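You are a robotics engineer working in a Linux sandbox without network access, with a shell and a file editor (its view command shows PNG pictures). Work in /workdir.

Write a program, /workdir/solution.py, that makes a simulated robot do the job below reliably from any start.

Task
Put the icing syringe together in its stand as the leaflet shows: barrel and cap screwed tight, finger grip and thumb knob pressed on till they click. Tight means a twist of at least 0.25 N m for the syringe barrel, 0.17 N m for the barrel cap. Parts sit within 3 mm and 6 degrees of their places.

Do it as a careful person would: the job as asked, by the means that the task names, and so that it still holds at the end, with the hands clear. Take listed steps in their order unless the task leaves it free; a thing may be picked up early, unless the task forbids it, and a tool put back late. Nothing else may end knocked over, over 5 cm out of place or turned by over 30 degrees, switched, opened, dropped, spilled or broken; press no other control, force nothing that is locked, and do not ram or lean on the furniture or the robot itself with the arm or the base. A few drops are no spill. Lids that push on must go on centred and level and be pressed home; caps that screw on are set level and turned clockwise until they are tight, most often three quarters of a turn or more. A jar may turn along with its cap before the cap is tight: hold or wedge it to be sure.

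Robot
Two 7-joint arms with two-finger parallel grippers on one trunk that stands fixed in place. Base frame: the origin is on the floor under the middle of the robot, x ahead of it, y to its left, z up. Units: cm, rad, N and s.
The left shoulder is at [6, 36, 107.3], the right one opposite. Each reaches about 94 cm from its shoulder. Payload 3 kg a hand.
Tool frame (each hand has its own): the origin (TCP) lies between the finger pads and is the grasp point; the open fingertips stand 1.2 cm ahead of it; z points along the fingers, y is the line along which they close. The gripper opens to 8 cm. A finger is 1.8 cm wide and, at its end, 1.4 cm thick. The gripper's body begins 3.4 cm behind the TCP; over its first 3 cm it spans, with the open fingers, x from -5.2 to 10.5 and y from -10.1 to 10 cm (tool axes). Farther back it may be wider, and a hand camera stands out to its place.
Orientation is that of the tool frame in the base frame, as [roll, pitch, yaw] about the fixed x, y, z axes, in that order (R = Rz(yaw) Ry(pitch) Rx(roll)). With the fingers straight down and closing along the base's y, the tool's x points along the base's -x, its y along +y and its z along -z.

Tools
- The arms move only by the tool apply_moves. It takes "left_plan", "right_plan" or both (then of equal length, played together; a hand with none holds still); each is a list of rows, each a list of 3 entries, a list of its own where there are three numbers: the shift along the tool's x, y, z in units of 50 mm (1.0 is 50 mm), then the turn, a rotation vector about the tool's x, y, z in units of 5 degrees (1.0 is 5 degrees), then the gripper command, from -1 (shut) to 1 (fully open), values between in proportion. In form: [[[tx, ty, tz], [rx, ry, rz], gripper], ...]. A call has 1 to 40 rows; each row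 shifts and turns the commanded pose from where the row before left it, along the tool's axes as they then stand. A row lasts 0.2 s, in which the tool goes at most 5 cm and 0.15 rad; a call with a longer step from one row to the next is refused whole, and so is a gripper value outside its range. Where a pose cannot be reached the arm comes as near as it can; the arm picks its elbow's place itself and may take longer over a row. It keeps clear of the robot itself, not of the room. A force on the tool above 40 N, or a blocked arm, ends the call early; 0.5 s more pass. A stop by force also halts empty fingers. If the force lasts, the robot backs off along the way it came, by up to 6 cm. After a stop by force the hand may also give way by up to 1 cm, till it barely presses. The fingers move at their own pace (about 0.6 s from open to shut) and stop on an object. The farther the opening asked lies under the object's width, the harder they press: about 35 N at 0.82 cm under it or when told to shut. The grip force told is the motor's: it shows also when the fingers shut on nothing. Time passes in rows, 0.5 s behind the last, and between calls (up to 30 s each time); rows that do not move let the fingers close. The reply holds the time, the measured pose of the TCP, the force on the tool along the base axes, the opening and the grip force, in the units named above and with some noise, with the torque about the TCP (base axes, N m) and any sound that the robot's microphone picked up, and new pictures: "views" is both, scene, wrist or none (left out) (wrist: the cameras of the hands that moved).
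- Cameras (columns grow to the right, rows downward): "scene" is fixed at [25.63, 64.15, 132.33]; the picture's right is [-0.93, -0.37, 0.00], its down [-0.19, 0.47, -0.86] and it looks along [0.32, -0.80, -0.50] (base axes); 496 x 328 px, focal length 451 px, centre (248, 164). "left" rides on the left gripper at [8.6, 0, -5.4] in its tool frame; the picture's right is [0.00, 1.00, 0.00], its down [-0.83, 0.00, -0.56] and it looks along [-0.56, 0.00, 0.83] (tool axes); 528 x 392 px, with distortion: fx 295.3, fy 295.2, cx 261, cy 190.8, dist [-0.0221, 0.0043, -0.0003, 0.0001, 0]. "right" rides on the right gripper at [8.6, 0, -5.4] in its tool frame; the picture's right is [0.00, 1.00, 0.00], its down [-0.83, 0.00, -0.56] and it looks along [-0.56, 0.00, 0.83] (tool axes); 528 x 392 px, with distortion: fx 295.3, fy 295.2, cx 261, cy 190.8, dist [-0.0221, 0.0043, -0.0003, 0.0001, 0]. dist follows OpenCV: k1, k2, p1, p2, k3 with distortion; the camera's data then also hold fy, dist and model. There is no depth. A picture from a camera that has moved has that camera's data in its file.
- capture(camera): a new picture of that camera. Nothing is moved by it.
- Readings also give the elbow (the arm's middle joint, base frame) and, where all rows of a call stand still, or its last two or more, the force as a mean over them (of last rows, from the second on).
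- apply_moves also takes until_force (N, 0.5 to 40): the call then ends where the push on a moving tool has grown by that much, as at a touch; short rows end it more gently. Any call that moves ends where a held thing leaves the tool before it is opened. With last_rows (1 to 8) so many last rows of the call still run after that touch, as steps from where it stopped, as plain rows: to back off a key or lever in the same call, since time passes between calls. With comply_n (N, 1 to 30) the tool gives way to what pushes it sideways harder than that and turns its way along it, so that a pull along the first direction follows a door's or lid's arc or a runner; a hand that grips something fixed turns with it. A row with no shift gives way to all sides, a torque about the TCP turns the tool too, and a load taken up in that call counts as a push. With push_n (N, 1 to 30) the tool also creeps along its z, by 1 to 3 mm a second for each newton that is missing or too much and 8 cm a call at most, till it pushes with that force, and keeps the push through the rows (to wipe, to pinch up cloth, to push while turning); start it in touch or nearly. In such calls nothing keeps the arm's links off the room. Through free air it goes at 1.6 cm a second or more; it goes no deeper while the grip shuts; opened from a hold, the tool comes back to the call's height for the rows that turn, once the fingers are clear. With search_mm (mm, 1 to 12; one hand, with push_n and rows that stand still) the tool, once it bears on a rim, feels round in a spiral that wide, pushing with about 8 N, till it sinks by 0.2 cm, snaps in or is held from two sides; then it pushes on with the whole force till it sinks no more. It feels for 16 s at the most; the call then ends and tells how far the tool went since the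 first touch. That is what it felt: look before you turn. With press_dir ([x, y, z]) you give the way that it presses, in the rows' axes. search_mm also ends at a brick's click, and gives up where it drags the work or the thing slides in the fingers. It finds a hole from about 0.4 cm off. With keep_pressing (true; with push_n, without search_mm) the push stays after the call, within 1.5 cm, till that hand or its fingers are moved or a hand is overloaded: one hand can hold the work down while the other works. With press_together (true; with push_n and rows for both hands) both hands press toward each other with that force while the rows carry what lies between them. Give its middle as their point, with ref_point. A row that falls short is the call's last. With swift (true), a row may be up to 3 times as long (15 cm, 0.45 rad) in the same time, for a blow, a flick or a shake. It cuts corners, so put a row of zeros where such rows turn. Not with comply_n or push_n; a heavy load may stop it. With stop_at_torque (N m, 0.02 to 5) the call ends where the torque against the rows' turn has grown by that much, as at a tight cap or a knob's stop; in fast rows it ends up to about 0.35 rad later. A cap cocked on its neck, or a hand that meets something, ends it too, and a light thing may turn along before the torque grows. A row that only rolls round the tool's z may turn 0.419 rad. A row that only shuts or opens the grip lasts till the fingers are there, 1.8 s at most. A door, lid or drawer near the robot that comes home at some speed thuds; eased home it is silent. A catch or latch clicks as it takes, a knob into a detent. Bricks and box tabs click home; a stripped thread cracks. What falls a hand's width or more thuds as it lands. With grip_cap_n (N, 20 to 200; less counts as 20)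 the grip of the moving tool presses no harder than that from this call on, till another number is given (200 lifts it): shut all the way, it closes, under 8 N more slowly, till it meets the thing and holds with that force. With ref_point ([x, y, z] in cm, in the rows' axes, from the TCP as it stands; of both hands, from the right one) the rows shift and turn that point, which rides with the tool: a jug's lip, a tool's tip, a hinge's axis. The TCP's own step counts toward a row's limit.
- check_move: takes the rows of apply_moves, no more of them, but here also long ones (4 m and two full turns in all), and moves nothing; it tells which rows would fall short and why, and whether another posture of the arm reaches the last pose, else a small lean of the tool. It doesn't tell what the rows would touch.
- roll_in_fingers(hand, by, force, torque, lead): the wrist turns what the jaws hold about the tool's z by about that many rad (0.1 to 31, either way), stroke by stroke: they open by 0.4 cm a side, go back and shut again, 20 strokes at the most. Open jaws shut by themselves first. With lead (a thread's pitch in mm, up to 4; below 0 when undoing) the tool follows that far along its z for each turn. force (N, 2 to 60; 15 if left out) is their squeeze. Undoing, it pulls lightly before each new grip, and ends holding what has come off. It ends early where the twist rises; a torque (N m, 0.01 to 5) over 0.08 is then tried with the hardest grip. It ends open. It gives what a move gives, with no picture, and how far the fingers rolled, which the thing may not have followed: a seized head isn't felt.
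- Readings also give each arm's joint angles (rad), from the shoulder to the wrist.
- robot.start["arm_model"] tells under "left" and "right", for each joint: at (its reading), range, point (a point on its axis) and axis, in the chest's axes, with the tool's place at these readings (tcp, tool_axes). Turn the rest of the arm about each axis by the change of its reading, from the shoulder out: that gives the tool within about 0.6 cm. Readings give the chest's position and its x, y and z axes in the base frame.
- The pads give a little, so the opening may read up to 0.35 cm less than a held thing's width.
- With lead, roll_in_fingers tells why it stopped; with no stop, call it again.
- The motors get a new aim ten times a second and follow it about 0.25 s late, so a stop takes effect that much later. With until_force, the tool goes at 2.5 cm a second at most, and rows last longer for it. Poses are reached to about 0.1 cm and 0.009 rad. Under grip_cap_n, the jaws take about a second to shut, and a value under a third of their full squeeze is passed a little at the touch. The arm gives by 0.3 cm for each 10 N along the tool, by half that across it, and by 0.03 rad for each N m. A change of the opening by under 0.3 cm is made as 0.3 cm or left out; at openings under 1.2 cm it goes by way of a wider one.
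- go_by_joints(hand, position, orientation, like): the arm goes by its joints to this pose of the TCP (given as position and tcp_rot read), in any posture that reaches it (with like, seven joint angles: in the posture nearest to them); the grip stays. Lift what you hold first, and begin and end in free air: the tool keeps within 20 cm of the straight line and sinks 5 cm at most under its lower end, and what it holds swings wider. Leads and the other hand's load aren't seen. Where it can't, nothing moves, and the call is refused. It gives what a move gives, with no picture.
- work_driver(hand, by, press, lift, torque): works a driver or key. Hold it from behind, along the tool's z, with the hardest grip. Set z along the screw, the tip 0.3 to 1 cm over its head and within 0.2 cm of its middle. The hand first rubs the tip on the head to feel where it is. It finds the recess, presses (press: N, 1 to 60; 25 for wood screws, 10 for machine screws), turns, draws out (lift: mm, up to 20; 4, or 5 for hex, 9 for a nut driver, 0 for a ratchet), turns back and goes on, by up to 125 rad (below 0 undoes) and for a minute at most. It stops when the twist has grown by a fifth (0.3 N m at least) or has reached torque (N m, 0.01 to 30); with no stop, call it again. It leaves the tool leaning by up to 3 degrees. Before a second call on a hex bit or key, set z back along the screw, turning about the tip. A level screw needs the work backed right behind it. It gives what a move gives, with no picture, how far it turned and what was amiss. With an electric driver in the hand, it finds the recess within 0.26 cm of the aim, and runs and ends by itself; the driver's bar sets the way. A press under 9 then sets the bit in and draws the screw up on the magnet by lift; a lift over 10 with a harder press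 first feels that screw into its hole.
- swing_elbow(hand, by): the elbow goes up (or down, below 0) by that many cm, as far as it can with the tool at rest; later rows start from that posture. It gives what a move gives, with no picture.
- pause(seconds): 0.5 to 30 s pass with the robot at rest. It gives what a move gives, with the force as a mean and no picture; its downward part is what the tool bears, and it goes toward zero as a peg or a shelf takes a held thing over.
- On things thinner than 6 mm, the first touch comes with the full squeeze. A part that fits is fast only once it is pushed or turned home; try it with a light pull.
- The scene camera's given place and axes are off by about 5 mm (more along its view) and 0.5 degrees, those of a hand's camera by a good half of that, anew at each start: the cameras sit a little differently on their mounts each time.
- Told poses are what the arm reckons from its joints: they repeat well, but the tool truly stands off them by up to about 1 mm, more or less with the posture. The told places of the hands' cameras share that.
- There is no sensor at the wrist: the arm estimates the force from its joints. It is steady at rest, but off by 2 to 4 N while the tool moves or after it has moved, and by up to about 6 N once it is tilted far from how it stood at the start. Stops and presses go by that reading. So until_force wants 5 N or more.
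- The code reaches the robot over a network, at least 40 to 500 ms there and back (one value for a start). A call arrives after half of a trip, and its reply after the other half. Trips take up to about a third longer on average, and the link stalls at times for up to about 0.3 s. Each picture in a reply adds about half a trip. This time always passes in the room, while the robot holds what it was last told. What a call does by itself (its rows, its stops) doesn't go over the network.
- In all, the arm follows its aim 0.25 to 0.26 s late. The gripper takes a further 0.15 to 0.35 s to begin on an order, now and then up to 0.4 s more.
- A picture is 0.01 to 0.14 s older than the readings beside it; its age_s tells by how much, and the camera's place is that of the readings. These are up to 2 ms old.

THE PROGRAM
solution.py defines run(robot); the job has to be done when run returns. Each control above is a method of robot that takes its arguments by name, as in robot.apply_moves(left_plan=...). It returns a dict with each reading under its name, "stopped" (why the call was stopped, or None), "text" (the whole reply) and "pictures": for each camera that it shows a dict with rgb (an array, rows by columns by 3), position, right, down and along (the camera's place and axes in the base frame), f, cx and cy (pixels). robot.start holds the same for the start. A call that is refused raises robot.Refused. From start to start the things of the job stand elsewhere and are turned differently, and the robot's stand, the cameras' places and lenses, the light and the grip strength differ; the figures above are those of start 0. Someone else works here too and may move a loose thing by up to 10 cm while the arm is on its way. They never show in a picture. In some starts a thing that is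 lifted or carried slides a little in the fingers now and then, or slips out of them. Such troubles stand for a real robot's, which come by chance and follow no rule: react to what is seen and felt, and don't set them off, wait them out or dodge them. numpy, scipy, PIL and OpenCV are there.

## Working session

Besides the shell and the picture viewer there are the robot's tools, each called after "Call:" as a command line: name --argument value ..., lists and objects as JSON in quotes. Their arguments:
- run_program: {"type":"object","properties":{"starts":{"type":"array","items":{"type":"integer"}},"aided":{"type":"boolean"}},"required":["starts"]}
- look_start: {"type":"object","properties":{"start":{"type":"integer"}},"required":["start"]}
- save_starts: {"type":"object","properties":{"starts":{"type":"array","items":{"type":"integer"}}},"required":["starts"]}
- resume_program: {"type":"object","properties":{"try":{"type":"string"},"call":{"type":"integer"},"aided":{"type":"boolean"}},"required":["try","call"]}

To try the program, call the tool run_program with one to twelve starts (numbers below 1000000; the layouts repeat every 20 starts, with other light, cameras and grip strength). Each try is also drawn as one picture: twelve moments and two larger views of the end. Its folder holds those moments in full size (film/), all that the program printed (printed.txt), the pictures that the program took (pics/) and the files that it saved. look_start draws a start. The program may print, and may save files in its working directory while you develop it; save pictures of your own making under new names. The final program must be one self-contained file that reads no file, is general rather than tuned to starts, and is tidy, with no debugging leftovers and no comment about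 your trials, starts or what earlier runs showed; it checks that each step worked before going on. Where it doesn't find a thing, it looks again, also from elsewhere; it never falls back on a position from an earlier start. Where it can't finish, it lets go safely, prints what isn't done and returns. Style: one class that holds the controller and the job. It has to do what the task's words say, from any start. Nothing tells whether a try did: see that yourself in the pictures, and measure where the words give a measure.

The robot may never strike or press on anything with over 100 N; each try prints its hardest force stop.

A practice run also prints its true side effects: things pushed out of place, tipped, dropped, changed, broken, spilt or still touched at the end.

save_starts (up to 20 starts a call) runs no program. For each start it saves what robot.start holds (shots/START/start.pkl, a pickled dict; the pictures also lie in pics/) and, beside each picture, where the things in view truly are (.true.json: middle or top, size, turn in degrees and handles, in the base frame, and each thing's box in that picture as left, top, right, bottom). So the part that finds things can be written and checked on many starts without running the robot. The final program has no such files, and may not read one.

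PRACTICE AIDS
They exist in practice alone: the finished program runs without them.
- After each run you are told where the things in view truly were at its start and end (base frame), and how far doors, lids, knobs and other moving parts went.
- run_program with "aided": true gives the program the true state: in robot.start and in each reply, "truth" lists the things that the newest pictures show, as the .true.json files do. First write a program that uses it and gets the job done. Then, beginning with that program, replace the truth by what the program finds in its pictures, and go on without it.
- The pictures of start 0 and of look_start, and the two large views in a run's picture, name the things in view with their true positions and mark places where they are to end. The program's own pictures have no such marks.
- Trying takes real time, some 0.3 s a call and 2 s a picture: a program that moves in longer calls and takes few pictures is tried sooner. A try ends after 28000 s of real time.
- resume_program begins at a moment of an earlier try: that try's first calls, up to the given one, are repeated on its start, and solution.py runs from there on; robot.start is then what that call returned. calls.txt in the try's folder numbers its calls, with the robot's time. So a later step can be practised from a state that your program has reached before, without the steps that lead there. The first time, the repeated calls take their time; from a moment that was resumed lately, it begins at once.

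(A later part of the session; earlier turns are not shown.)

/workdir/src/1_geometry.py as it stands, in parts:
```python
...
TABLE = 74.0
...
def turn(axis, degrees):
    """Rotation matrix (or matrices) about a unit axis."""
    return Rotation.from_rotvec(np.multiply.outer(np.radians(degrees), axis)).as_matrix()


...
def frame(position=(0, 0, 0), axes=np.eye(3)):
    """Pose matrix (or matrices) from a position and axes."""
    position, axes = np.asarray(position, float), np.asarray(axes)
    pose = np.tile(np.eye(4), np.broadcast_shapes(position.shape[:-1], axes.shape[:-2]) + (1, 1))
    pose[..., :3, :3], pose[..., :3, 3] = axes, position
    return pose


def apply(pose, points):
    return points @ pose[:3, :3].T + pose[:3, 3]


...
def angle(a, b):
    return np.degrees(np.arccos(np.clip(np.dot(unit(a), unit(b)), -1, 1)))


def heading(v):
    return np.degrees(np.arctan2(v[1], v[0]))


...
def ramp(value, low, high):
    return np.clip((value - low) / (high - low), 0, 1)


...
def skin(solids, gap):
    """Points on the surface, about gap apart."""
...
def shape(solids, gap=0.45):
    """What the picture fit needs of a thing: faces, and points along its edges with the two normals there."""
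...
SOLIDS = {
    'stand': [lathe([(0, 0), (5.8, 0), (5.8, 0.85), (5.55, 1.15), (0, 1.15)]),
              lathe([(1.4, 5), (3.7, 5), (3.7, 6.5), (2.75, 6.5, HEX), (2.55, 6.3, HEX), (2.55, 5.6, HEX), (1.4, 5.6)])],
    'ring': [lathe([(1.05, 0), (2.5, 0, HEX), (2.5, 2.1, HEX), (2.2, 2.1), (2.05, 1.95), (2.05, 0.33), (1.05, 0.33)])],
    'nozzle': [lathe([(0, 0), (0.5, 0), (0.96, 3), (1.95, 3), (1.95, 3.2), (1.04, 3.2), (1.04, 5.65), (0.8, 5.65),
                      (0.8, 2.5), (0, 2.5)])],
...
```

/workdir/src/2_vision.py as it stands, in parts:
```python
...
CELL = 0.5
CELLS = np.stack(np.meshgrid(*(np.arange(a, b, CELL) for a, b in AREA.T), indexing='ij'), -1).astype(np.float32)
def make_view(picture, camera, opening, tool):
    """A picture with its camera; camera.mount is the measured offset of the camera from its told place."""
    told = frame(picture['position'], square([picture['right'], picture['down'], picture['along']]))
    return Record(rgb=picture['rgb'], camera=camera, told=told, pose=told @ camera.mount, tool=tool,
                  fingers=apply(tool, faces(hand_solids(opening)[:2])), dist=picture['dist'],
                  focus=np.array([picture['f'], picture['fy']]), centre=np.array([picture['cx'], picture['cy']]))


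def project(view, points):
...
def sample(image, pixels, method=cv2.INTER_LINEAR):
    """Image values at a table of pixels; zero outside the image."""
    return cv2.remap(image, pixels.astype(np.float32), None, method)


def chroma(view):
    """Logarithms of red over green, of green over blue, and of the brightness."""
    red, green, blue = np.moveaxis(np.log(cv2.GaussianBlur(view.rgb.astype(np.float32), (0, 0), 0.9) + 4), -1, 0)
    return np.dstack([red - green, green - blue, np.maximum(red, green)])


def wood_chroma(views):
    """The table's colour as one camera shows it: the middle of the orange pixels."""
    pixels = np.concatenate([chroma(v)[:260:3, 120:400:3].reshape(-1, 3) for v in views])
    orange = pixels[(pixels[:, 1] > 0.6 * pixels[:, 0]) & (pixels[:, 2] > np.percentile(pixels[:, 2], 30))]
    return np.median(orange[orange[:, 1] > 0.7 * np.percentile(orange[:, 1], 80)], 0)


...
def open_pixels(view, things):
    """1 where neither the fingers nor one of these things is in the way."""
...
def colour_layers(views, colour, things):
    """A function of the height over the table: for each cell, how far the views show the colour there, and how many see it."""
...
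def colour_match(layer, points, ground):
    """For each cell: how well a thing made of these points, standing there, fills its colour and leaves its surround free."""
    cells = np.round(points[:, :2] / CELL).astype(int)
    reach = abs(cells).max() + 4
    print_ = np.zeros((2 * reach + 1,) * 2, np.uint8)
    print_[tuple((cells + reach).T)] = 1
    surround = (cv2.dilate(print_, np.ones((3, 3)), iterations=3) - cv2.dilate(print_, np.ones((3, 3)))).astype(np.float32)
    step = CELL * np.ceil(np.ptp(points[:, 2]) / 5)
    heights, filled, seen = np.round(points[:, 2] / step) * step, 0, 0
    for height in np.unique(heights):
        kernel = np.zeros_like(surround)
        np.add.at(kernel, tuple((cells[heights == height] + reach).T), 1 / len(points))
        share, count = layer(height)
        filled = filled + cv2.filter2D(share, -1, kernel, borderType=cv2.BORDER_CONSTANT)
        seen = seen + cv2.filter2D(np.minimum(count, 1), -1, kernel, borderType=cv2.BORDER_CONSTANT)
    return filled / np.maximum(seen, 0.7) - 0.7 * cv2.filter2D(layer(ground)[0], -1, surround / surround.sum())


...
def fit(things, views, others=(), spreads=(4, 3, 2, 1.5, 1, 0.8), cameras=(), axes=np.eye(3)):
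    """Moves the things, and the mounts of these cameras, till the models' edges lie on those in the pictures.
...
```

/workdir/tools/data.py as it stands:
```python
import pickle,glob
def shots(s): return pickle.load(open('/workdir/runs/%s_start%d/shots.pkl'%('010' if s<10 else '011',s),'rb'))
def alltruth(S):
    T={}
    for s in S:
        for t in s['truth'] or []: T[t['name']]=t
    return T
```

View /workdir/view/a.png

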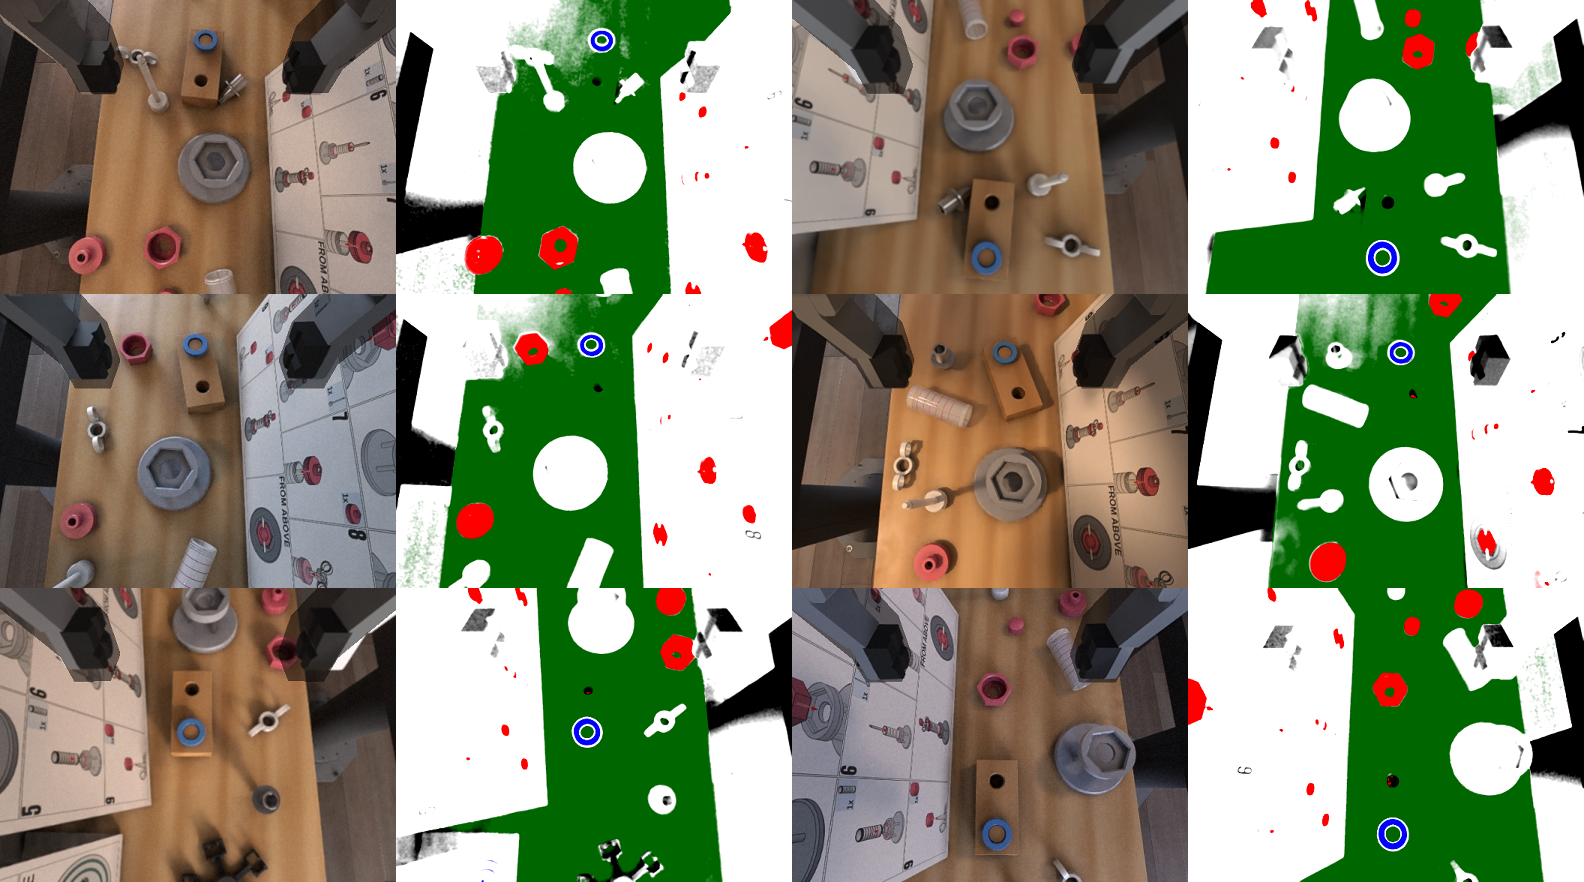

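```bash
cd /workdir && cat > src/3_finding.py <<'E'


# ---------------------------------------------------------------- finding things

SHAPES = {name: shape(solids, 1.2 if name == 'leaflet' else 0.45) for name, solids in SOLIDS.items()}
# For each thing: its colour, the turn after which it looks the same, and the tilts at which it can rest.
LOOKS = {
    'stand': ('pale', 60, (0,)), 'ring': ('red', 60, (0, 180, 90)), 'cap': ('red', 0, (0, 180, 142, 90)),
    'knob': ('red', 0, (0, 180, 90)), 'seal': ('blue', 0, (0,)), 'barrel': ('pale', 0, (90, 0)),
    'plunger': ('pale', 0, (0, 95)), 'grip': ('pale', 180, (0, 82)), 'nozzle': ('pale', 0, (0, 64, 110, 180)),
}
RESTING = (1, 1, 0.04, 0.3, 0.3, 20)
TUMBLED = (1, 1, 0.3, 6, 6, 20)
HOLDER_PEG, PEG_HEIGHT = 3.6, 4.1


def make_thing(name, pose, slack=RESTING):
    return Record(name=name, shape=SHAPES[name], pose=pose, slack=slack, match=0, shown=0)


def middle_of(thing):
    return apply(thing.pose, thing.shape.middle)


def peaks(score, count, apart):
    """Cells of the highest scores, at least apart (cm) from each other."""
    score = score.copy()
    for _ in range(count):
        cell = np.unravel_index(score.argmax(), score.shape)
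        yield cell
        score[np.linalg.norm(CELLS - CELLS[cell], axis=-1) < apart] = -9


def best_of(scores):
    scores = np.array(scores)
    return scores.max(0), scores.argmax(0)


def search(name, views, known, tilts=None, grounds=(0,), tries=2):
    """The likeliest place of a thing in these views, apart from the known things; its score runs from 0 to 1."""
    colour, period, rests = LOOKS[name]
    layer, model, found = colour_layers(views, colour, known), SHAPES[name], []
    for ground, tilt in product(grounds, tilts or rests):
        upright = tilt % 180 == 0
        poses = []
        for yaw in np.arange(0, period or 1, 15) if upright else np.arange(0, 360, 15):
            axes = turn(Z, yaw) @ turn(X, tilt)
            poses.append(frame((*(-axes @ model.middle)[:2], ground - (model.skin @ axes[2]).min()), axes))
        score, which = best_of([colour_match(layer, apply(pose, model.skin[::3]), ground) for pose in poses])
        for cell in peaks(score, tries, 3):
            if score[cell] > 0.3:
                found.append((score[cell], frame((*CELLS[cell], TABLE)) @ poses[which[cell]], upright))
    best = None
    for fill, pose, upright in sorted(found, key=lambda entry: -entry[0])[:6]:
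        for spin in (0, 20, 40) if period == 60 else (0,):
            thing = make_thing(name, pose @ frame(axes=turn(Z, spin)), RESTING if upright else TUMBLED)
            fit([thing], views, known)
            thing.score = thing.match * np.sqrt(fill) * ramp(thing.shown, 0.2, 0.6)
            if best is None or thing.score > best.score:
                best = thing
    return best


def wood_cells(views, things=()):
    """For each cell: whether one of the views shows bare table there, and whether any shows the cell at all."""
    layers = [colour_layers([view], 'wood', things)(0) for view in views]
    return np.max([share for share, _ in layers], 0), np.max([count for _, count in layers], 0) > 0.9


def find_leaflets(views):
    """The leaflets that stand at the back of the table: no wood under them, wood in front of them and at their ends."""
    wood, seen = wood_cells(views)
    offsets = np.stack(np.meshgrid(*[np.arange(-52, 53) * CELL] * 2, indexing='ij'), -1)
    yaws, scores = np.arange(-114, -65, 2), []
    for yaw in yaws:
        along, back = np.moveaxis(offsets @ turn(Z, yaw)[:2, :2], -1, 0)
        inside = (abs(along) < 21) & (back > -7.25)
        kernel = np.where(inside, -1.0, 1.0) * (abs(along) < 24) * (back > -9.25) * ((back < -5.25) | (abs(along) > 18) & (back < 0))
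        scores.append(cv2.filter2D(((wood - 0.5) * 2 * seen).astype(np.float32), -1, kernel / abs(kernel).sum(), borderType=0))
    score, which = best_of(scores)
    leaflets = [make_thing('leaflet', frame((*CELLS[cell], TABLE), turn(Z, yaws[which[cell]])), (0.5, 0.5, 0.02, 0.1, 0.1, 2))
                for cell in peaks(score, 2, 42) if score[cell] > 0.15]
    if leaflets:
        fit(leaflets, views)
    return leaflets


def find_holder(seal, views, known):
    """The wooden block on whose peg the seal lies."""
    best = None
    for yaw in range(0, 360, 10):
        holder = make_thing('holder', frame((*seal.pose[:2, 3], TABLE), turn(Z, yaw)) @ frame((HOLDER_PEG, 0, 0)), (0.3, 0.3, 0.04, 0.3, 0.3, 5))
        fit([holder], views, known, (3, 1.5))
        if best is None or holder.match > best.match:
            best = holder
    return best


def barrel_upside(barrel, views, known):
    """Above 0 where the barrel's model has its top at the right end: the red scale lies nearer to the top."""
    heights, vote = np.arange(1.4, 8.61, 0.05), 0
    lines = np.cos(2 * np.pi * (heights - 2.5) / 1.1) * (heights > 1.95) * (heights < 8.55)
    for view in views:
        eye, (redness, clear) = apply(np.linalg.inv(barrel.pose), view.pose[:3, 3]), (chroma(view)[..., 0], open_pixels(view, known))
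        around = np.radians(heading(eye) + np.arange(-40, 41, 5))[:, None]
        pixels = project(view, apply(barrel.pose, np.stack(np.broadcast_arrays(1.97 * np.cos(around), 1.97 * np.sin(around), heights), -1)))
        if sample(clear, pixels).mean() > 0.95:
            profile = sample(redness, pixels).mean(0)
            vote += (profile - cv2.blur(profile[None], (22, 1))[0]) @ (lines - lines[::-1])
    return vote
E
cat > /tmp/t2.py <<'E'
import sys,time; sys.path[:0]=['/workdir/tools']
exec(''.join(open('/workdir/src/'+f).read() for f in('1_geometry.py','2_vision.py','3_finding.py')))
from data import *; from mont import mont
NAME={'stand':'syringe stand','ring':'nozzle ring','nozzle':'star nozzle','seal':'silicone seal','barrel':'syringe barrel','plunger':'syringe plunger','cap':'barrel cap','grip':'finger grip','knob':'thumb knob','holder':'nozzle holder'}
def views_of(S,cams):
    out=[]
    for s in S:
        h=s['cam']; rd=s['rd']; out.append(make_view(s['pic'],cams[h],rd[h+'_opening'],frame(rd[h+'_position'],Rotation.from_euler('xyz',rd[h+'_tcp_rot']).as_matrix())))
    return out
def err(t,T):
    tr=T[NAME[t.name]]; e=middle_of(t)-tr['centre']; 
    return '%s(%.2f %.2f)'%(t.name[:4],getattr(t,'score',0),t.match)+(' ' if np.linalg.norm(e[:2])<0.6 and abs(angle(t.pose[:3,2],Z)-tr['tilt'])<8 else '!!%s %.0f '%(e.round(1),angle(t.pose[:3,2],Z)))
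if __name__=='__main__':
  for s in map(int,sys.argv[1:]):
    t0=time.time(); S=shots(s); T=alltruth(S); cams={h:Record(mount=np.eye(4)) for h in('left','right')}; A=views_of(S,cams)
    cams['right'].wood=wood_chroma(A[2:5]); cams['left'].wood=wood_chroma(A[8:11]); V=A[2:5]+A[8:11]
    L=find_leaflets(V); known=list(L); o=''
    for l in L:
        tr=min((T[n] for n in T if 'leaflet' in n),key=lambda t:abs(t['centre'][1]-l.pose[1,3])); o+='L%s %.1f '%((l.pose[:2,3]-tr['centre'][:2]).round(1),heading(l.pose[:3,0])-tr['yaw'])
    for n in ('stand','seal','ring','cap','knob','barrel','plunger','grip','nozzle'):
        t=search(n,V,known,grounds=(4.1,) if n=='seal' else (0,))
        if t is None: o+=n+' NONE '; continue
        known.append(t); o+=err(t,T)
        if n=='barrel': o+='[%.2f] '%(barrel_upside(t,V,known[:-1])*np.cos(np.radians(heading(t.pose[:3,2])-T[NAME[n]]['yaw'])))
        if n=='seal': h=find_holder(t,V,known); known.append(h); o+=err(h,T)
    print(s,'%.0fs'%(time.time()-t0),o,flush=True)
E
export OMP_NUM_THREADS=1 OPENBLAS_NUM_THREADS=1; python /tmp/t2.py 0 1 2 3 4 5 6 7 8 9 > /tmp/a.txt & python /tmp/t2.py 10 11 12 13 14 15 16 17 18 19 > /tmp/b.txt; wait; cat /tmp/a.txt /tmp/b.txt
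```

```text
0 12s L[ 0.3 -0.2] 0.5 L[-0.2 -0.2] -0.2 stan(0.37 0.39) seal(0.17 0.24)!![-2.9 32.5  0. ] 0 hold(0.00 0.25)!![-6.7 37.8 -0.4] 0 ring(0.32 0.36) cap(0.47 0.51) knob(0.41 0.50) barr(0.49 0.57) [9.51] plun(0.50 0.64)!![ 5.4  0.3 -5.5] 93 grip(0.12 0.14)!![-6.  62.   0.3] 85 nozz(0.40 0.45)!![ 0.3 -0.4  0. ] 180 
1 13s L[ 0.2 -0.2] 0.4 L[0.2 0.3] -0.1 stan(0.46 0.49) seal(0.11 0.15)!![-1.3 34.4  0. ] 0 hold(0.00 0.14)!![-4.5 39.9 -0.4] 0 ring(0.47 0.51) cap(0.52 0.56) knob(0.53 0.59) barr(0.52 0.58) [-0.35] plun(0.58 0.62) grip(0.47 0.53) nozz(0.08 0.09)!![-9.7 31.5 -1.1] 63 
2 14s L[ 0.4 -0.6] -0.4 L[-38.5  28.7] -0.1 stan(0.34 0.36) seal(0.35 0.50) hold(0.00 0.38) ring(0.48 0.52) cap(0.51 0.54) knob(0.51 0.59) barr(0.37 0.40)!![10.2 61.2 -0.1] 82 [0.00] plun(0.41 0.47) grip(0.34 0.38)!![29.8 22.2  0.4] 75 nozz(0.28 0.30)!![12.3 23.6  1.1] 180 
3 12s L[-0.2  0. ] 0.2 L[-0.1 -0.2] -0.4 stan(0.36 0.40) seal(0.15 0.19)!![-5.2 31.8  0. ] 0 hold(0.00 0.28)!![-7.9 38.3 -0.4] 0 ring(0.41 0.45) cap(0.41 0.44) knob(0.50 0.60) barr(0.48 0.53) [6.93] plun(0.37 0.44) grip(0.15 0.16)!![40.9 61.9  0. ] 0 nozz(0.38 0.43) 
4 14s L[0.5 0.4] -0.6 L[0.7 0.5] 0.1 stan(0.46 0.48) seal(0.45 0.61) hold(0.00 0.40) ring(0.49 0.54) cap(0.54 0.58) knob(0.49 0.63) barr(0.52 0.60) [15.13] plun(0.55 0.62) grip(0.66 0.73) nozz(0.49 0.55) 
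5 13s L[0.4 0.1] 0.3 L[0.4 0.3] -0.1 stan(0.51 0.54) seal(0.14 0.15)!![-4.3 41.  -0. ] 0 hold(0.00 0.20)!![-4.4 48.1 -0.4] 0 ring(0.54 0.59) cap(0.56 0.58) knob(0.68 0.78) barr(0.82 0.88) [4.88] plun(0.57 0.63) grip(0.12 0.19)!![ 25.  -52.8   0.4] 84 nozz(0.23 0.25)!![  8.2 -41.8   1.1] 0 
6 12s L[0.  0.1] -0.2 L[0.2 0.6] -0.5 stan(0.48 0.51) seal(0.12 0.15)!![-3.1 36.2 -0. ] 0 hold(0.00 0.27)!![-5.8 42.1 -0.4] 0 ring(0.44 0.50) cap(0.33 0.36) knob(0.43 0.50) barr(0.47 0.55) [4.28] plun(0.57 0.66) grip(0.17 0.34)!![43.5 10.2  0.4] 79 nozz(0.12 0.14)!![ 36.5 -38.9  -1.3] 69 
7 12s L[0.3 0.1] 0.5 L[-0.2 -0.2] -0.3 stan(0.42 0.45) seal(0.34 0.47) hold(0.00 0.29) ring(0.44 0.48) cap(0.58 0.61) knob(0.45 0.53) barr(0.60 0.65) [9.56] plun(0.42 0.49) grip(0.10 0.11)!![35.5  8.7  0.4] 79 nozz(0.27 0.30)!![ 0.2 -0.8  1.1] 180 
8 12s L[0.2 0. ] -0.3 L[0.2 0.2] -0.4 stan(0.52 0.54) seal(0.18 0.23)!![-7.2 40.9  0. ] 0 hold(0.00 0.17)!![-4.6 46.3 -0.4] 0 ring(0.50 0.55) cap(0.68 0.71) knob(0.53 0.61) barr(0.65 0.72) [4.01] plun(0.55 0.60) grip(0.10 0.12)!![51.7 34.9  0. ] 0 nozz(0.53 0.59) 
9 13s L[ 0.5 -0.3] 0.1 L[-0.1 -0.1] 2.5 stan(0.39 0.41) seal(0.13 0.18)!![-3.3 31.6  0. ] 0 hold(0.00 0.21)!![-0.4 37.1 -0.4] 0 ring(0.44 0.47) cap(0.48 0.52) knob(0.40 0.48) barr(0.42 0.49) [9.58] plun(0.54 0.57) grip(0.50 0.55) nozz(0.10 0.10)!![ 11.9 -49.   -0.9] 108 
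10 13s L[ 0.1 -0. ] -0.0 L[ 0.2 -0.4] -0.1 stan(0.39 0.42) seal(0.48 0.66) hold(0.00 0.42) ring(0.45 0.50) cap(0.43 0.47) knob(0.48 0.58) barr(0.47 0.54)!![ 0.1  0.4 -0.3] 100 [-1.17] plun(0.53 0.60) grip(0.25 0.26)!![37.6  5.8  0. ] 0 nozz(0.40 0.46) 
11 13s L[ 0.5 -0.2] -0.6 L[0.8 0.7] -0.6 stan(0.59 0.62) seal(0.42 0.56) hold(0.00 0.47) ring(0.55 0.59) cap(0.61 0.64) knob(0.54 0.63) barr(0.51 0.59) [3.21] plun(0.63 0.70) grip(0.08 0.09)!![40.9 26.2  0. ] 0 nozz(0.45 0.52) 
12 14s L[ 0.  -0.8] 0.1 L[-0.1  0.5] -0.3 stan(0.30 0.32) seal(0.36 0.53) hold(0.00 0.35)!![-0.2  0.6 -0.6] 0 ring(0.32 0.36) cap(0.25 0.28) knob(0.37 0.47) barr(0.45 0.49) [3.40] plun(0.56 0.61) grip(0.27 0.30)!![27.4 -5.2 -0.1] 89 nozz(0.32 0.36)!![-0.1 -0.3  0.1] 180 
13 12s L[0.2 0.2] -0.2 L[-0.1  0.3] -0.4 stan(0.32 0.36) seal(0.16 0.23)!![-6.9 39.4  0. ] 0 hold(0.00 0.23)!![-4.1 45.3 -0.4] 0 ring(0.35 0.38) cap(0.28 0.30)!![ 0.9 -0.5  0.3] 147 knob(0.37 0.44) barr(0.09 0.12)!![45.9 46.3  0. ] 91 [-0.00] plun(0.73 0.75) grip(0.24 0.26)!![ -2.7 -34.    0.3] 81 nozz(0.33 0.35)!![ -9.1 -38.7  -0.6] 107 
14 13s L[0.4 0.3] -0.3 L[-38.1 -31.4] 0.2 stan(0.46 0.49) seal(0.50 0.70) hold(0.00 0.43) ring(0.51 0.55) cap(0.57 0.61) knob(0.54 0.63) barr(0.53 0.58) [16.49] plun(0.56 0.63) grip(0.05 0.06)!![  1.8 -51.3   0.4] 88 nozz(0.21 0.24)!![26.  26.1 -1. ] 66 
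15 13s L[-0.  -0.2] -0.1 L[ 0.1 -0.1] -0.1 stan(0.49 0.52) seal(0.14 0.15)!![-0.1 39.9  0. ] 0 hold(0.00 0.19)!![ 2.7 45.9 -0.4] 0 ring(0.46 0.49) cap(0.50 0.54) knob(0.59 0.68) barr(0.59 0.64) [20.72] plun(0.57 0.62) grip(0.61 0.67) nozz(0.17 0.21)!![ 28.6 -58.9  -0.9] 110 
16 12s L[0.4 0.1] -0.0 L[-38.5  19.1] 0.0 stan(0.51 0.54) seal(0.52 0.70) hold(0.00 0.57) ring(0.55 0.59) cap(0.52 0.56) knob(0.65 0.74) barr(0.56 0.61) [14.41] plun(0.57 0.64) grip(0.64 0.71) nozz(0.27 0.33)!![24.4 42.4 -1.1] 62 
17 12s L[0.1 0.1] -0.0 L[-39.1 -33.4] -1.1 stan(0.38 0.40) seal(0.47 0.64) hold(0.00 0.36) ring(0.49 0.51) cap(0.50 0.54) knob(0.31 0.53) barr(0.45 0.50)!![21.4 32.   0. ] 87 [-0.00] plun(0.37 0.44) grip(0.05 0.06)!![44.5 22.1  0.4] 81 nozz(0.23 0.26)!![23.8 19.9  0. ] 0 
18 12s L[ 0.7 -0.5] 0.2 L[0.4 0.3] -0.1 stan(0.53 0.55) seal(0.18 0.19)!![-4.  40.6  0. ] 0 hold(0.00 0.25)!![-3.  47.3 -0.4] 0 ring(0.48 0.53) cap(0.56 0.59) knob(0.51 0.60) barr(0.33 0.40)!![ 12.9 -13.2   0.1] 85 [0.12] plun(0.52 0.57) grip(0.11 0.15)!![41.  19.4  0.4] 81 nozz(0.54 0.59) 
19 12s L[ 0.2 -0.5] 0.1 L[0.4 0.3] -0.2 stan(0.44 0.47) seal(0.07 0.12)!![-10.1  38.5   0. ] 0 hold(0.00 0.20)!![-7.  39.2 -0.4] 0 ring(0.46 0.51) cap(0.68 0.72) knob(0.64 0.75) barr(0.49 0.53)!![ 14.5 -14.7  -0.1] 91 [-0.06] plun(0.06 0.12)!![ 19.6 -30.7   0. ] 0 grip(0.05 0.06)!![  9. -53.   0.] 0 nozz(0.17 0.17)!![ -3.1 -38.5   0. ] 180 
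```

```bash
cd /workdir && python - <<'E'
import re
s=open('src/3_finding.py').read()
a=s.index('def search('); b=s.index('def wood_cells')
s=s[:a]+'''def search(name, views, known, table, tilts=None, grounds=(0,)):
    """The likeliest place of a thing in these views, apart from the known things; its score runs from 0 to 1."""
    colour, period, rests = LOOKS[name]
    layer, model, guesses = colour_layers(views, colour, known), SHAPES[name], []
    for ground, tilt in product(grounds, tilts or rests):
        upright, poses = tilt % 180 == 0, []
        for yaw in range(0, (period or 1) if upright else 360, 15):
            axes = turn(Z, yaw) @ turn(X, tilt)
            poses.append(frame((*(-axes @ model.middle)[:2], ground - (model.skin @ axes[2]).min()), axes))
        fill, which = best_of([colour_match(layer, apply(pose, model.skin[::3]), ground) for pose in poses])
        fill[~table] = 0
        for cell, spin in product(peaks(fill, 3, 3), (0, 20, 40) if period == 60 else (0,)):
            if fill[cell] > max(0.2, 0.5 * fill.max()):
                pose = frame((*CELLS[cell], TABLE)) @ poses[which[cell]] @ frame(axes=turn(Z, spin))
                guess = make_thing(name, pose, RESTING if upright else TUMBLED)
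                guess.weight = np.sqrt(fill[cell]) * (1 if tilt == rests[0] else 0.9)
                guesses.append(guess)
    for count, spreads in ((16, (4, 2.5)), (3, (3, 2, 1.5, 1, 0.8))):
        guesses = sorted(guesses, key=lambda guess: -guess.weight * guess.match)[:count]
        for guess in guesses:
            fit([guess], views, known, spreads)
            guess.score = guess.match * guess.weight * ramp(guess.shown, 0.2, 0.6)
    return max(guesses, key=lambda guess: guess.score, default=None)


'''+s[b:]
s=s.replace("slack=slack, match=0,","slack=slack, match=1,")
s=s.replace('''def find_leaflets(views):
    """The leaflets that stand at the back of the table: no wood under them, wood in front of them and at their ends."""
    wood, seen = wood_cells(views)
''','''def table_top(wood):
    """The cells of the table: the hull of the largest stretch of wood."""
    _, labels, sizes, _ = cv2.connectedComponentsWithStats(cv2.erode((wood > 0.7).astype(np.uint8), np.ones((3, 3))))
    stretch = (labels == 1 + sizes[1:, cv2.CC_STAT_AREA].argmax()).astype(np.uint8)
    return cv2.fillConvexPoly(stretch, cv2.convexHull(cv2.findNonZero(stretch)), 1) > 0


def find_leaflets(views, wood, seen):
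    """The leaflets that stand in a row at the back of the table: no wood under them, wood in front and at their ends."""
''')
s=s.replace('''    score, which = best_of(scores)
    leaflets''','''    score, which = best_of(scores)
    score[abs(CELLS[..., 0] - CELLS[next(peaks(score, 1, 0))][0]) > 8] = 0
    leaflets''')
s=s.replace("score[cell] > 0.15]","score[cell] > 0.1]")
open('src/3_finding.py','w').write(s)
s=open('src/2_vision.py').read()
s=s.replace("- 0.7 * cv2.filter2D(layer(ground)","- 0.85 * cv2.filter2D(layer(ground)")
open('src/2_vision.py','w').write(s)
s=open('/tmp/t2.py').read()
s=s[:s.index('    L=find_leaflets')]+'''    wood,seen=wood_cells(V); table=table_top(wood)&(CELLS[...,1]<52); L=find_leaflets(V,wood,seen); known=list(L); o=''
    for n in ('stand','ring','cap','knob','barrel','plunger','grip','nozzle','seal'):
        t=search(n,V,known,table,grounds=(4.1,) if n=='seal' else (0,))
        if t is None: o+=n+' NONE '; continue
        known.append(t)
        if n=='knob':
            fit(known[len(L):],A[2:],known,(5,4,3,2,1.5,1,0.8,0.8),list(cams.values())); fit(L,V,known)
            for k in known[len(L):]: o+=err(k,T)
        elif n not in('stand','ring','cap'): o+=err(t,T)
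        if n=='barrel': o+='[%.2f] '%(barrel_upside(t,V,known[:-1])*np.cos(np.radians(heading(t.pose[:3,2])-T[NAME[n]]['yaw'])))
        if n=='seal': h=find_holder(t,V,known); known.append(h); o+=err(h,T)
    for l in L:
        tr=min((T[n] for n in T if 'leaflet' in n),key=lambda t:abs(t['centre'][1]-l.pose[1,3])); o+='L%s %.1f '%((l.pose[:2,3]-tr['centre'][:2]).round(1),heading(l.pose[:3,0])-tr['yaw'])
    E=np.array([(middle_of(t)-T[NAME[t.name]]['centre'])[:2] for t in known[len(L):-1]])
    print(s,'%.0fs'%(time.time()-t0),o,'med',np.median(E,0).round(2),'sd',np.median(abs(E-np.median(E,0)),0).round(2),flush=True)
'''
open('/tmp/t2.py','w').write(s)
E
cat > /tmp/r2.sh <<'E'
export OMP_NUM_THREADS=1 OPENBLAS_NUM_THREADS=1; python $1 0 1 2 3 4 5 6 7 8 9 > /tmp/a.txt 2>&1 & python $1 10 11 12 13 14 15 16 17 18 19 > /tmp/b.txt 2>&1; wait; cat /tmp/a.txt /tmp/b.txt
E
sh /tmp/r2.sh /tmp/t2.py
```

```text
0 15s stan(0.37 0.59) ring(0.33 0.65) cap(0.48 0.66) knob(0.42 0.76) barr(0.69 0.79) [10.18] plun(0.44 0.63)!![ 5.2  0.6 -5.5] 95 grip(0.65 0.76) nozz(0.59 0.66) seal(0.50 0.70) hold(0.00 0.46) L[ 0.2 -0.1] 0.3 L[0.3 0.1] -0.1  med [ 0.03 -0.  ] sd [0.02 0.02]
1 16s stan(0.46 0.62) ring(0.47 0.62) cap(0.52 0.68) knob(0.53 0.65) barr(0.71 0.78) [8.81] plun(0.62 0.67) grip(0.69 0.76) nozz(0.49 0.63) seal(0.59 0.81) hold(0.00 0.57) L[ 0.  -0.2] 0.2 L[0.2 0.2] -0.5  med [-0.09  0.02] sd [0.03 0.02]
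2 14s stan(0.34 0.54) ring(0.48 0.61) cap(0.52 0.67) knob(0.52 0.73) barr(0.54 0.59) [14.34] plun(0.53 0.63) grip(0.60 0.67) nozz(0.23 0.31)!![ 1.   1.2 -0.4] 63 seal(0.57 0.79) hold(0.00 0.48) L[-0.  -0.3] -0.3 L[0.2 0. ] -0.7  med [-0.08  0.01] sd [0.02 0.04]
3 13s stan(0.36 0.63) ring(0.41 0.60) cap(0.40 0.64) knob(0.50 0.61) barr(0.61 0.67) [13.58] plun(0.56 0.64) grip(0.65 0.72) nozz(0.52 0.60) seal(0.56 0.79) hold(0.00 0.45) L[0.1 0.1] 0.3 L[0.2 0.1] -0.2  med [-0.01  0.06] sd [0.07 0.03]
4 14s stan(0.45 0.65) ring(0.49 0.70) cap(0.54 0.74) knob(0.49 0.79) barr(0.65 0.74) [16.07] plun(0.65 0.73) grip(0.71 0.79) nozz(0.65 0.74) seal(0.57 0.76) hold(0.00 0.54) L[0.4 0.1] -0.6 L[0.3 1. ] 0.2  med [0.   0.09] sd [0.03 0.02]
5 13s stan(0.51 0.66) ring(0.54 0.69) cap(0.55 0.63) knob(0.68 0.74) barr(0.81 0.88) [4.82] plun(0.68 0.75) grip(0.67 0.77) nozz(0.42 0.57) seal(0.55 0.75) hold(0.00 0.59) L[0.2 0. ] 0.0 L[0.4 0.2] 0.1  med [-0.07  0.02] sd [0.02 0.05]
6 12s stan(0.42 0.65) ring(0.46 0.55) cap(0.33 0.48) knob(0.44 0.72) barr(0.58 0.66) [11.62] plun(0.69 0.75) grip(0.55 0.62) nozz(0.48 0.60) seal(0.53 0.75) hold(0.00 0.60) L[0.1 0.2] -0.0 L[0.1 0.4] -0.3  med [-0.06  0.08] sd [0.03 0.04]
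7 13s stan(0.42 0.66) ring(0.44 0.63) cap(0.58 0.68) knob(0.46 0.69) barr(0.71 0.78) [10.36] plun(0.59 0.67) grip(0.69 0.78) nozz(0.52 0.63) seal(0.63 0.85) hold(0.00 0.58) L[0.1 0. ] 0.3 L[ 0.3 -0.1] -0.5  med [ 0.01 -0.04] sd [0.01 0.03]
8 12s stan(0.52 0.67) ring(0.50 0.65) cap(0.68 0.67) knob(0.52 0.64) barr(0.72 0.79) [7.98] plun(0.58 0.65) grip(0.64 0.73) nozz(0.57 0.65) seal(0.59 0.80) hold(0.00 0.58) L[0.1 0.1] -0.2 L[0.3 0.2] -0.6  med [0.04 0.03] sd [0.03 0.03]
9 14s stan(0.38 0.60) ring(0.45 0.64) cap(0.48 0.62) knob(0.42 0.70) barr(0.55 0.64) [20.80] plun(0.62 0.68) grip(0.70 0.77) nozz(0.50 0.59) seal(0.58 0.81) hold(0.00 0.54) L[ 0.2 -0.2] 0.1 L[0.3 0.1] 0.0  med [0.06 0.01] sd [0.02 0.02]
10 15s stan(0.39 0.63) ring(0.45 0.67) cap(0.43 0.69) knob(0.48 0.74) barr(0.64 0.73) [6.74] plun(0.62 0.69) grip(0.68 0.77) nozz(0.60 0.66) seal(0.59 0.81) hold(0.00 0.52) L[0.1 0. ] 0.1 L[ 0.2 -0.1] -0.0  med [-0.08  0.  ] sd [0.01 0.01]
11 15s stan(0.58 0.64) ring(0.55 0.66) cap(0.61 0.56) knob(0.54 0.77) barr(0.74 0.86) [12.00] plun(0.70 0.78) grip(0.70 0.80) nozz(0.60 0.70) seal(0.57 0.80) hold(0.00 0.54) L[0.5 0. ] -1.3 L[1.2 0.5] -2.6  med [0.02 0.  ] sd [0.02 0.03]
12 15s stan(0.37 0.59) ring(0.38 0.64) cap(0.27 0.67) knob(0.38 0.77) barr(0.60 0.66) [15.57] plun(0.63 0.70) grip(0.61 0.72) nozz(0.56 0.64) seal(0.59 0.81) hold(0.00 0.54) L[ 0.1 -0.8] 0.5 L[0.1 0.1] 0.1  med [ 0.03 -0.08] sd [0.03 0.01]
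13 13s stan(0.32 0.66) ring(0.37 0.63) cap(0.26 0.58) knob(0.38 0.69) barr(0.57 0.63) [5.56] plun(0.76 0.78) grip(0.61 0.77) nozz(0.54 0.66) seal(0.56 0.78) hold(0.00 0.57) L[0.2 0.1] 0.4 L[0.1 0.2] -0.5  med [0.06 0.02] sd [0.02 0.04]
14 13s stan(0.46 0.54) ring(0.30 0.33)!![-22.  -37.8  -0.3] 179 cap(0.15 0.24)!![0.6 0.4 0.6] 74 knob(0.54 0.73) barr(0.54 0.59) [16.44] plun(0.49 0.56) grip(0.66 0.75) nozz(0.47 0.58) seal(0.54 0.77) hold(0.00 0.42) L[0.2 0.3] -0.3 L[ 0.4 -8.4] -0.2  med [-0.01  0.07] sd [0.07 0.02]
15 13s stan(0.49 0.56) ring(0.46 0.50) cap(0.50 0.55) knob(0.59 0.70) barr(0.63 0.68) [20.41] plun(0.54 0.58) grip(0.61 0.68) nozz(0.55 0.67) seal(0.54 0.74) hold(0.00 0.49) L[-0.  -0.2] 0.0 L[0.  0.1] 0.1  med [-0.04 -0.06] sd [0.03 0.01]
16 12s stan(0.51 0.58) ring(0.55 0.60) cap(0.52 0.63) knob(0.64 0.67) barr(0.65 0.73) [17.78] plun(0.57 0.64) grip(0.70 0.75) nozz(0.52 0.63) seal(0.57 0.76) hold(0.00 0.58) L[0.1 0.1] 0.2 L[0.4 0.1] -0.7  med [-0.02  0.06] sd [0.02 0.03]
17 13s stan(0.38 0.58) ring(0.49 0.61) cap(0.50 0.67) knob(0.45 0.76) barr(0.54 0.64) [18.05] plun(0.60 0.69) grip(0.69 0.76) nozz(0.54 0.62) seal(0.58 0.80) hold(0.00 0.51) L[0.1 0.2] 0.0 L[0.3 0.2] -0.3  med [-0.04  0.06] sd [0.01 0.  ]
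18 12s stan(0.53 0.68) ring(0.48 0.67) cap(0.56 0.71) knob(0.51 0.77) barr(0.74 0.86) [4.72] plun(0.67 0.74) grip(0.68 0.80) nozz(0.62 0.68) seal(0.62 0.81) hold(0.00 0.60) L[ 0.7 -0.5] 0.6 L[0.3 0.2] 0.1  med [0.08 0.05] sd [0.05 0.03]
19 13s stan(0.44 0.59) ring(0.47 0.66) cap(0.67 0.57) knob(0.63 0.68) barr(0.74 0.81) [6.68] plun(0.61 0.72) grip(0.67 0.78) nozz(0.56 0.64) seal(0.56 0.79) hold(0.00 0.56) L[ 0.2 -0.4] 0.4 L[0.2 0.1] 0.1  med [ 0.01 -0.07] sd [0.04 0.04]
```

```bash
cd /workdir && python - <<'E'
import pickle,numpy as np,sys
sys.path[:0]=['tools']
from data import *
st=pickle.load(open('shots/4/start.pkl','rb'))
for k,v in st['arm_model']['right'].items(): print(k,v)
print(st['right_elbow'],st['right_position'],st['chest position'])
print({s:pickle.load(open('shots/%d/start.pkl'%s,'rb'))['chest position'] for s in range(20)})
O={}
for s in range(20):
    for n,t in alltruth(shots(s)).items():
        if n in('roller cage','bronze bush') or 'syr' not in n and n.split()[-1] not in('ring','nozzle','seal','cap','grip','knob','holder'): O.setdefault(n,[]).append((t['centre'][0],t['centre'][1],t['size']))
for n,v in O.items(): print(n,len(v),min(a[1] for a in v),v[0][2])
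E
grep -i -n "stop\|slip\|left the" runs/012_start12/printed.txt runs/012_start12/log.txt 2>/dev/null | cut -c1-400 | head; cat runs/019_start32/log.txt | cut -c1-260 | sed -n '1,12p;28,44p'
```

```text
at [0.11921, -0.31398, 0.14015, 2.44294, 0.05131, 1.01037, 0.22515]
range [[-2.86234, 2.86234], [-1.72788, 1.72788], [-2.86234, 2.86234], [0.10472, 3.03687], [-2.86234, 2.86234], [-0.57596, 3.12414], [-3.64774, 2.07694]]
point [[6.0, -36.0, 0.0], [6.0, -36.0, 0.0], [-3.69, -37.16, 30.05], [3.89, -35.09, 32.58], [39.76, -26.43, 19.15], [39.76, -26.43, 19.15], [48.34, -24.47, 8.45]]
axis [[0.0, 0.0, 1.0], [-0.1188, 0.9929, 0.0], [-0.3067, -0.0367, 0.9511], [-0.2496, 0.9674, -0.0432], [0.8256, 0.1893, -0.5315], [-0.2234, 0.9747, 0.0002], [-0.0001, 0.0002, -1.0]]
slides [False, False, False, False, False, False, False]
tcp [48.34, -24.46, -1.55]
tool_axes [[-1.0, -0.0001, 0.0001], [-0.0001, 1.0, 0.0002], [-0.0001, 0.0002, -1.0]]
[3.91, -35.09, 139.9] [48.34, -24.44, 105.74] [0.02, -0.02, 107.3]
{0: [-0.01, -0.0, 107.31], 1: [-0.02, -0.01, 107.33], 2: [-0.01, -0.01, 107.29], 3: [0.0, 0.0, 107.3], 4: [0.02, -0.02, 107.3], 5: [-0.01, 0.0, 107.29], 6: [-0.01, 0.0, 107.3], 7: [-0.0, -0.02, 107.29], 8: [-0.0, -0.01, 107.28], 9: [0.0, -0.01, 107.31], 10: [0.0, 0.02, 107.31], 11: [-0.0, -0.0, 107.3], 12: [0.01, -0.01, 107.29], 13: [0.02, -0.0, 107.3], 14: [-0.01, -0.01, 107.3], 15: [-0.01, 0.0, 107.31], 16: [0.0, 0.01, 107.3], 17: [-0.0, -0.01, 107.32], 18: [-0.0, 0.0, 107.3], 19: [-0.02, 0.0, 107.31]}
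runs/012_start12/log.txt:6:down t 18.5 [55.53  8.44 82.54] tilt [0.005 0.001 0.   ] F [-1.0, 0.9, 2.5] M [0.07, -0.04, 0.11] op 0.0 27.2 stopped in row 6 (right hand): the force on the tool changed by as much as was asked; the commanded  []
runs/012_start12/log.txt:15:down t 41.4 [55.73  8.48 86.02] tilt [ 0.01   0.004 -0.   ] F [-0.4, -0.2, 0.7] M [-0.05, -0.04, -0.07] op 2.01 21.4 stopped in row 3 (right hand): the force on the tool changed by as much as was asked; the commanded  []
runs/012_start12/log.txt:23:down t 67.7 [55.79  8.23 83.8 ] tilt [-0.004 -0.005  0.   ] F [0.0, 0.0, 0.9] M [-0.07, 0.17, -0.12] op 3.76 19.2 stopped in row 7 (left hand): the force on the tool changed by as much as was asked; the commanded p []
runs/012_start12/log.txt:33:down t 101.8 [ 44.01 -12.    82.03] tilt [ 0.782  0.006 -0.002] F [0.0, -1.9, -0.3] M [0.2, 0.15, 0.14] op 3.99 28.2 stopped in row 5 (right hand): the force on the tool changed by as much as was asked; the commanded  []
runs/012_start12/log.txt:42:touch t 130.9 [55.61  8.47 91.33] tilt [ 0.006 -0.003 -0.   ] F [1.7, -0.4, 0.3] M [0.15, 0.0, 0.23] op 3.99 35.1 stopped in row 6 (right hand): the force on the tool changed by as much as was asked; the commanded  []
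fine 0 [0.01 0.02 0.07] [ 0.003 -0.001  0.003]
width 0.0 t 585.0 [55.63  8.36 92.99] tilt [ 0.003 -0.001 -0.   ] F [0.8, 0.5, 0.6] M [-0.24, 0.23, 0.0] op 1.9 19.0  []
width 3.5 t 598.3 [55.58  8.37 92.98] tilt [ 0.003 -0.002  0.   ] F [0.7, 0.2, -0.7] M [-0.3, 0.09, 0.03] op 3.51 0.1  []
CAP 20 0.09 0.01 0.03 twist 0.06 lag 0.0
fine 0 [0.05 0.04 0.03] [-0.001 -0.    -0.003]
width 0.0 t 613.5 [55.67  8.44 92.98] tilt [-0.001 -0.    -0.   ] F [1.3, -0.9, 0.5] M [-0.13, 0.36, 0.06] op 1.92 22.1  []
width 3.5 t 627.3 [55.62  8.42 92.97] tilt [-0.    -0.002  0.   ] F [-0.4, 0.7, -0.8] M [-0.2, 0.1, 0.1] op 3.51 0.2  []
CAP 25 0.245 0.01 0.097 twist 0.148 lag 0.009
fine 2 [-0.05  0.03 -0.09] [-0.006  0.001  0.   ]
width 0.0 t 645.0 [55.57  8.45 92.89] tilt [-0.004  0.001 -0.   ] F [1.0, 1.6, -0.5] M [-0.12, 0.41, -0.15] op 1.89 38.2  []
width 3.5 t 658.0 [55.62  8.44 92.91] tilt [-0.004 -0.004  0.   ] F [0.8, 0.0, -2.0] M [-0.14, 0.2, -0.11] op 3.47 0.0  []
CAP 200 0.027 0.007 -0.108 twist 0.135 lag 0.002
   TRUTH over finger grip [55.6, 8.4, 98.4] -18.0 0 [97.1, 99.8]
down t 756.2 [55.62  8.39 96.06] tilt [-0.001 -0.002  0.   ] F [-1.4, 0.1, 0.5] M [0.1, 0.0, 0.11] op 2.9 37.7  []
down t 758.2 [55.64  8.4  94.63] tilt [-0.001 -0.002  0.   ] F [-0.3, 0.8, 1.1] M [-0.07, 0.09, 0.05] op 2.9 37.6  []
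down t 759.7 [55.65  8.39 94.24] tilt [-0.002 -0.004  0.   ] F [-0.3, 0.8, 1.4] M [-0.05, -0.06, 0.09] op 2.9 38.1  []
down t 761.0 [55.62  8.39 93.86] tilt [0.007 0.007 0.   ] F [0.1, 0.2, -0.2] M [-0.02, 0.02, 0.06] op 2.9 38.2  []
down t 762.3 [55.61  8.41 93.67] tilt [-0.001 -0.003 -0.   ] F [-0.3, 0.2, 0.5] M [0.04, 0.02, -0.02] op 2.9 38.1  []
down t 763.8 [55.6   8.41 93.24] tilt [-0.001 -0.003 -0.   ] F [-0.5, -0.7, 0.5] M [0.2, 0.11, 0.08] op 2.9 38.0  []
down t 765.0 [55.64  8.38 93.09] tilt [-0.002  0.006 -0.   ] F [-1.0, -0.5, 3.6] M [0.17, 0.07, 0.08] op 2.9 37.8  []
down t 766.2 [55.67  8.39 93.08] tilt [-0.003 -0.004  0.   ] F [-2.4, -1.4, 6.8] M [0.15, 0.04, 0.04] op 2.9 38.2  []
down t 767.6 [55.68  8.38 93.09] tilt [-0.    -0.005 -0.   ] F [-1.2, -1.3, 16.3] M [0.15, 0.0, 0.06] op 2.9 37.8  []
down t 769.3 [55.67  8.37 92.82] tilt [-0.001 -0.009 -0.   ] F [-3.4, -1.9, 24.9] M [0.22, -0.08, 0.08] op 2.9 38.3  ['heard: snap']
   TRUTH in finger grip [55.6, 8.4, 92.6] -18.0 0 [91.3, 94.0]
width 5.0 t 772.6 [55.66  8.37 92.82] tilt [-0.003 -0.006  0.   ] F [-1.4, -2.1, 0.1] M [0.29, -0.18, 0.11] op 5.0 0.1  []
   TRUTH released finger grip [55.6, 8.4, 92.7] -18.0 0 [91.3, 94.0]
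fine 0 [ 0.04  0.03 -0.04] [-0.    -0.001  0.001]
width 0.0 t 784.0 [38.13 22.14 75.47] tilt [ 0.002 -0.001 -0.   ] F [-0.3, -0.2, 1.3] M [0.22, 0.1, 0.19] op 2.7 37.1  []
   TRUTH held thumb knob thumb knob [38.1, 22.2, 74.9] -54.0 0 [74.0, 75.8]Traceback (most recent call last):
  File "<stdin>", line 11, in <module>
KeyError: 'size'
```

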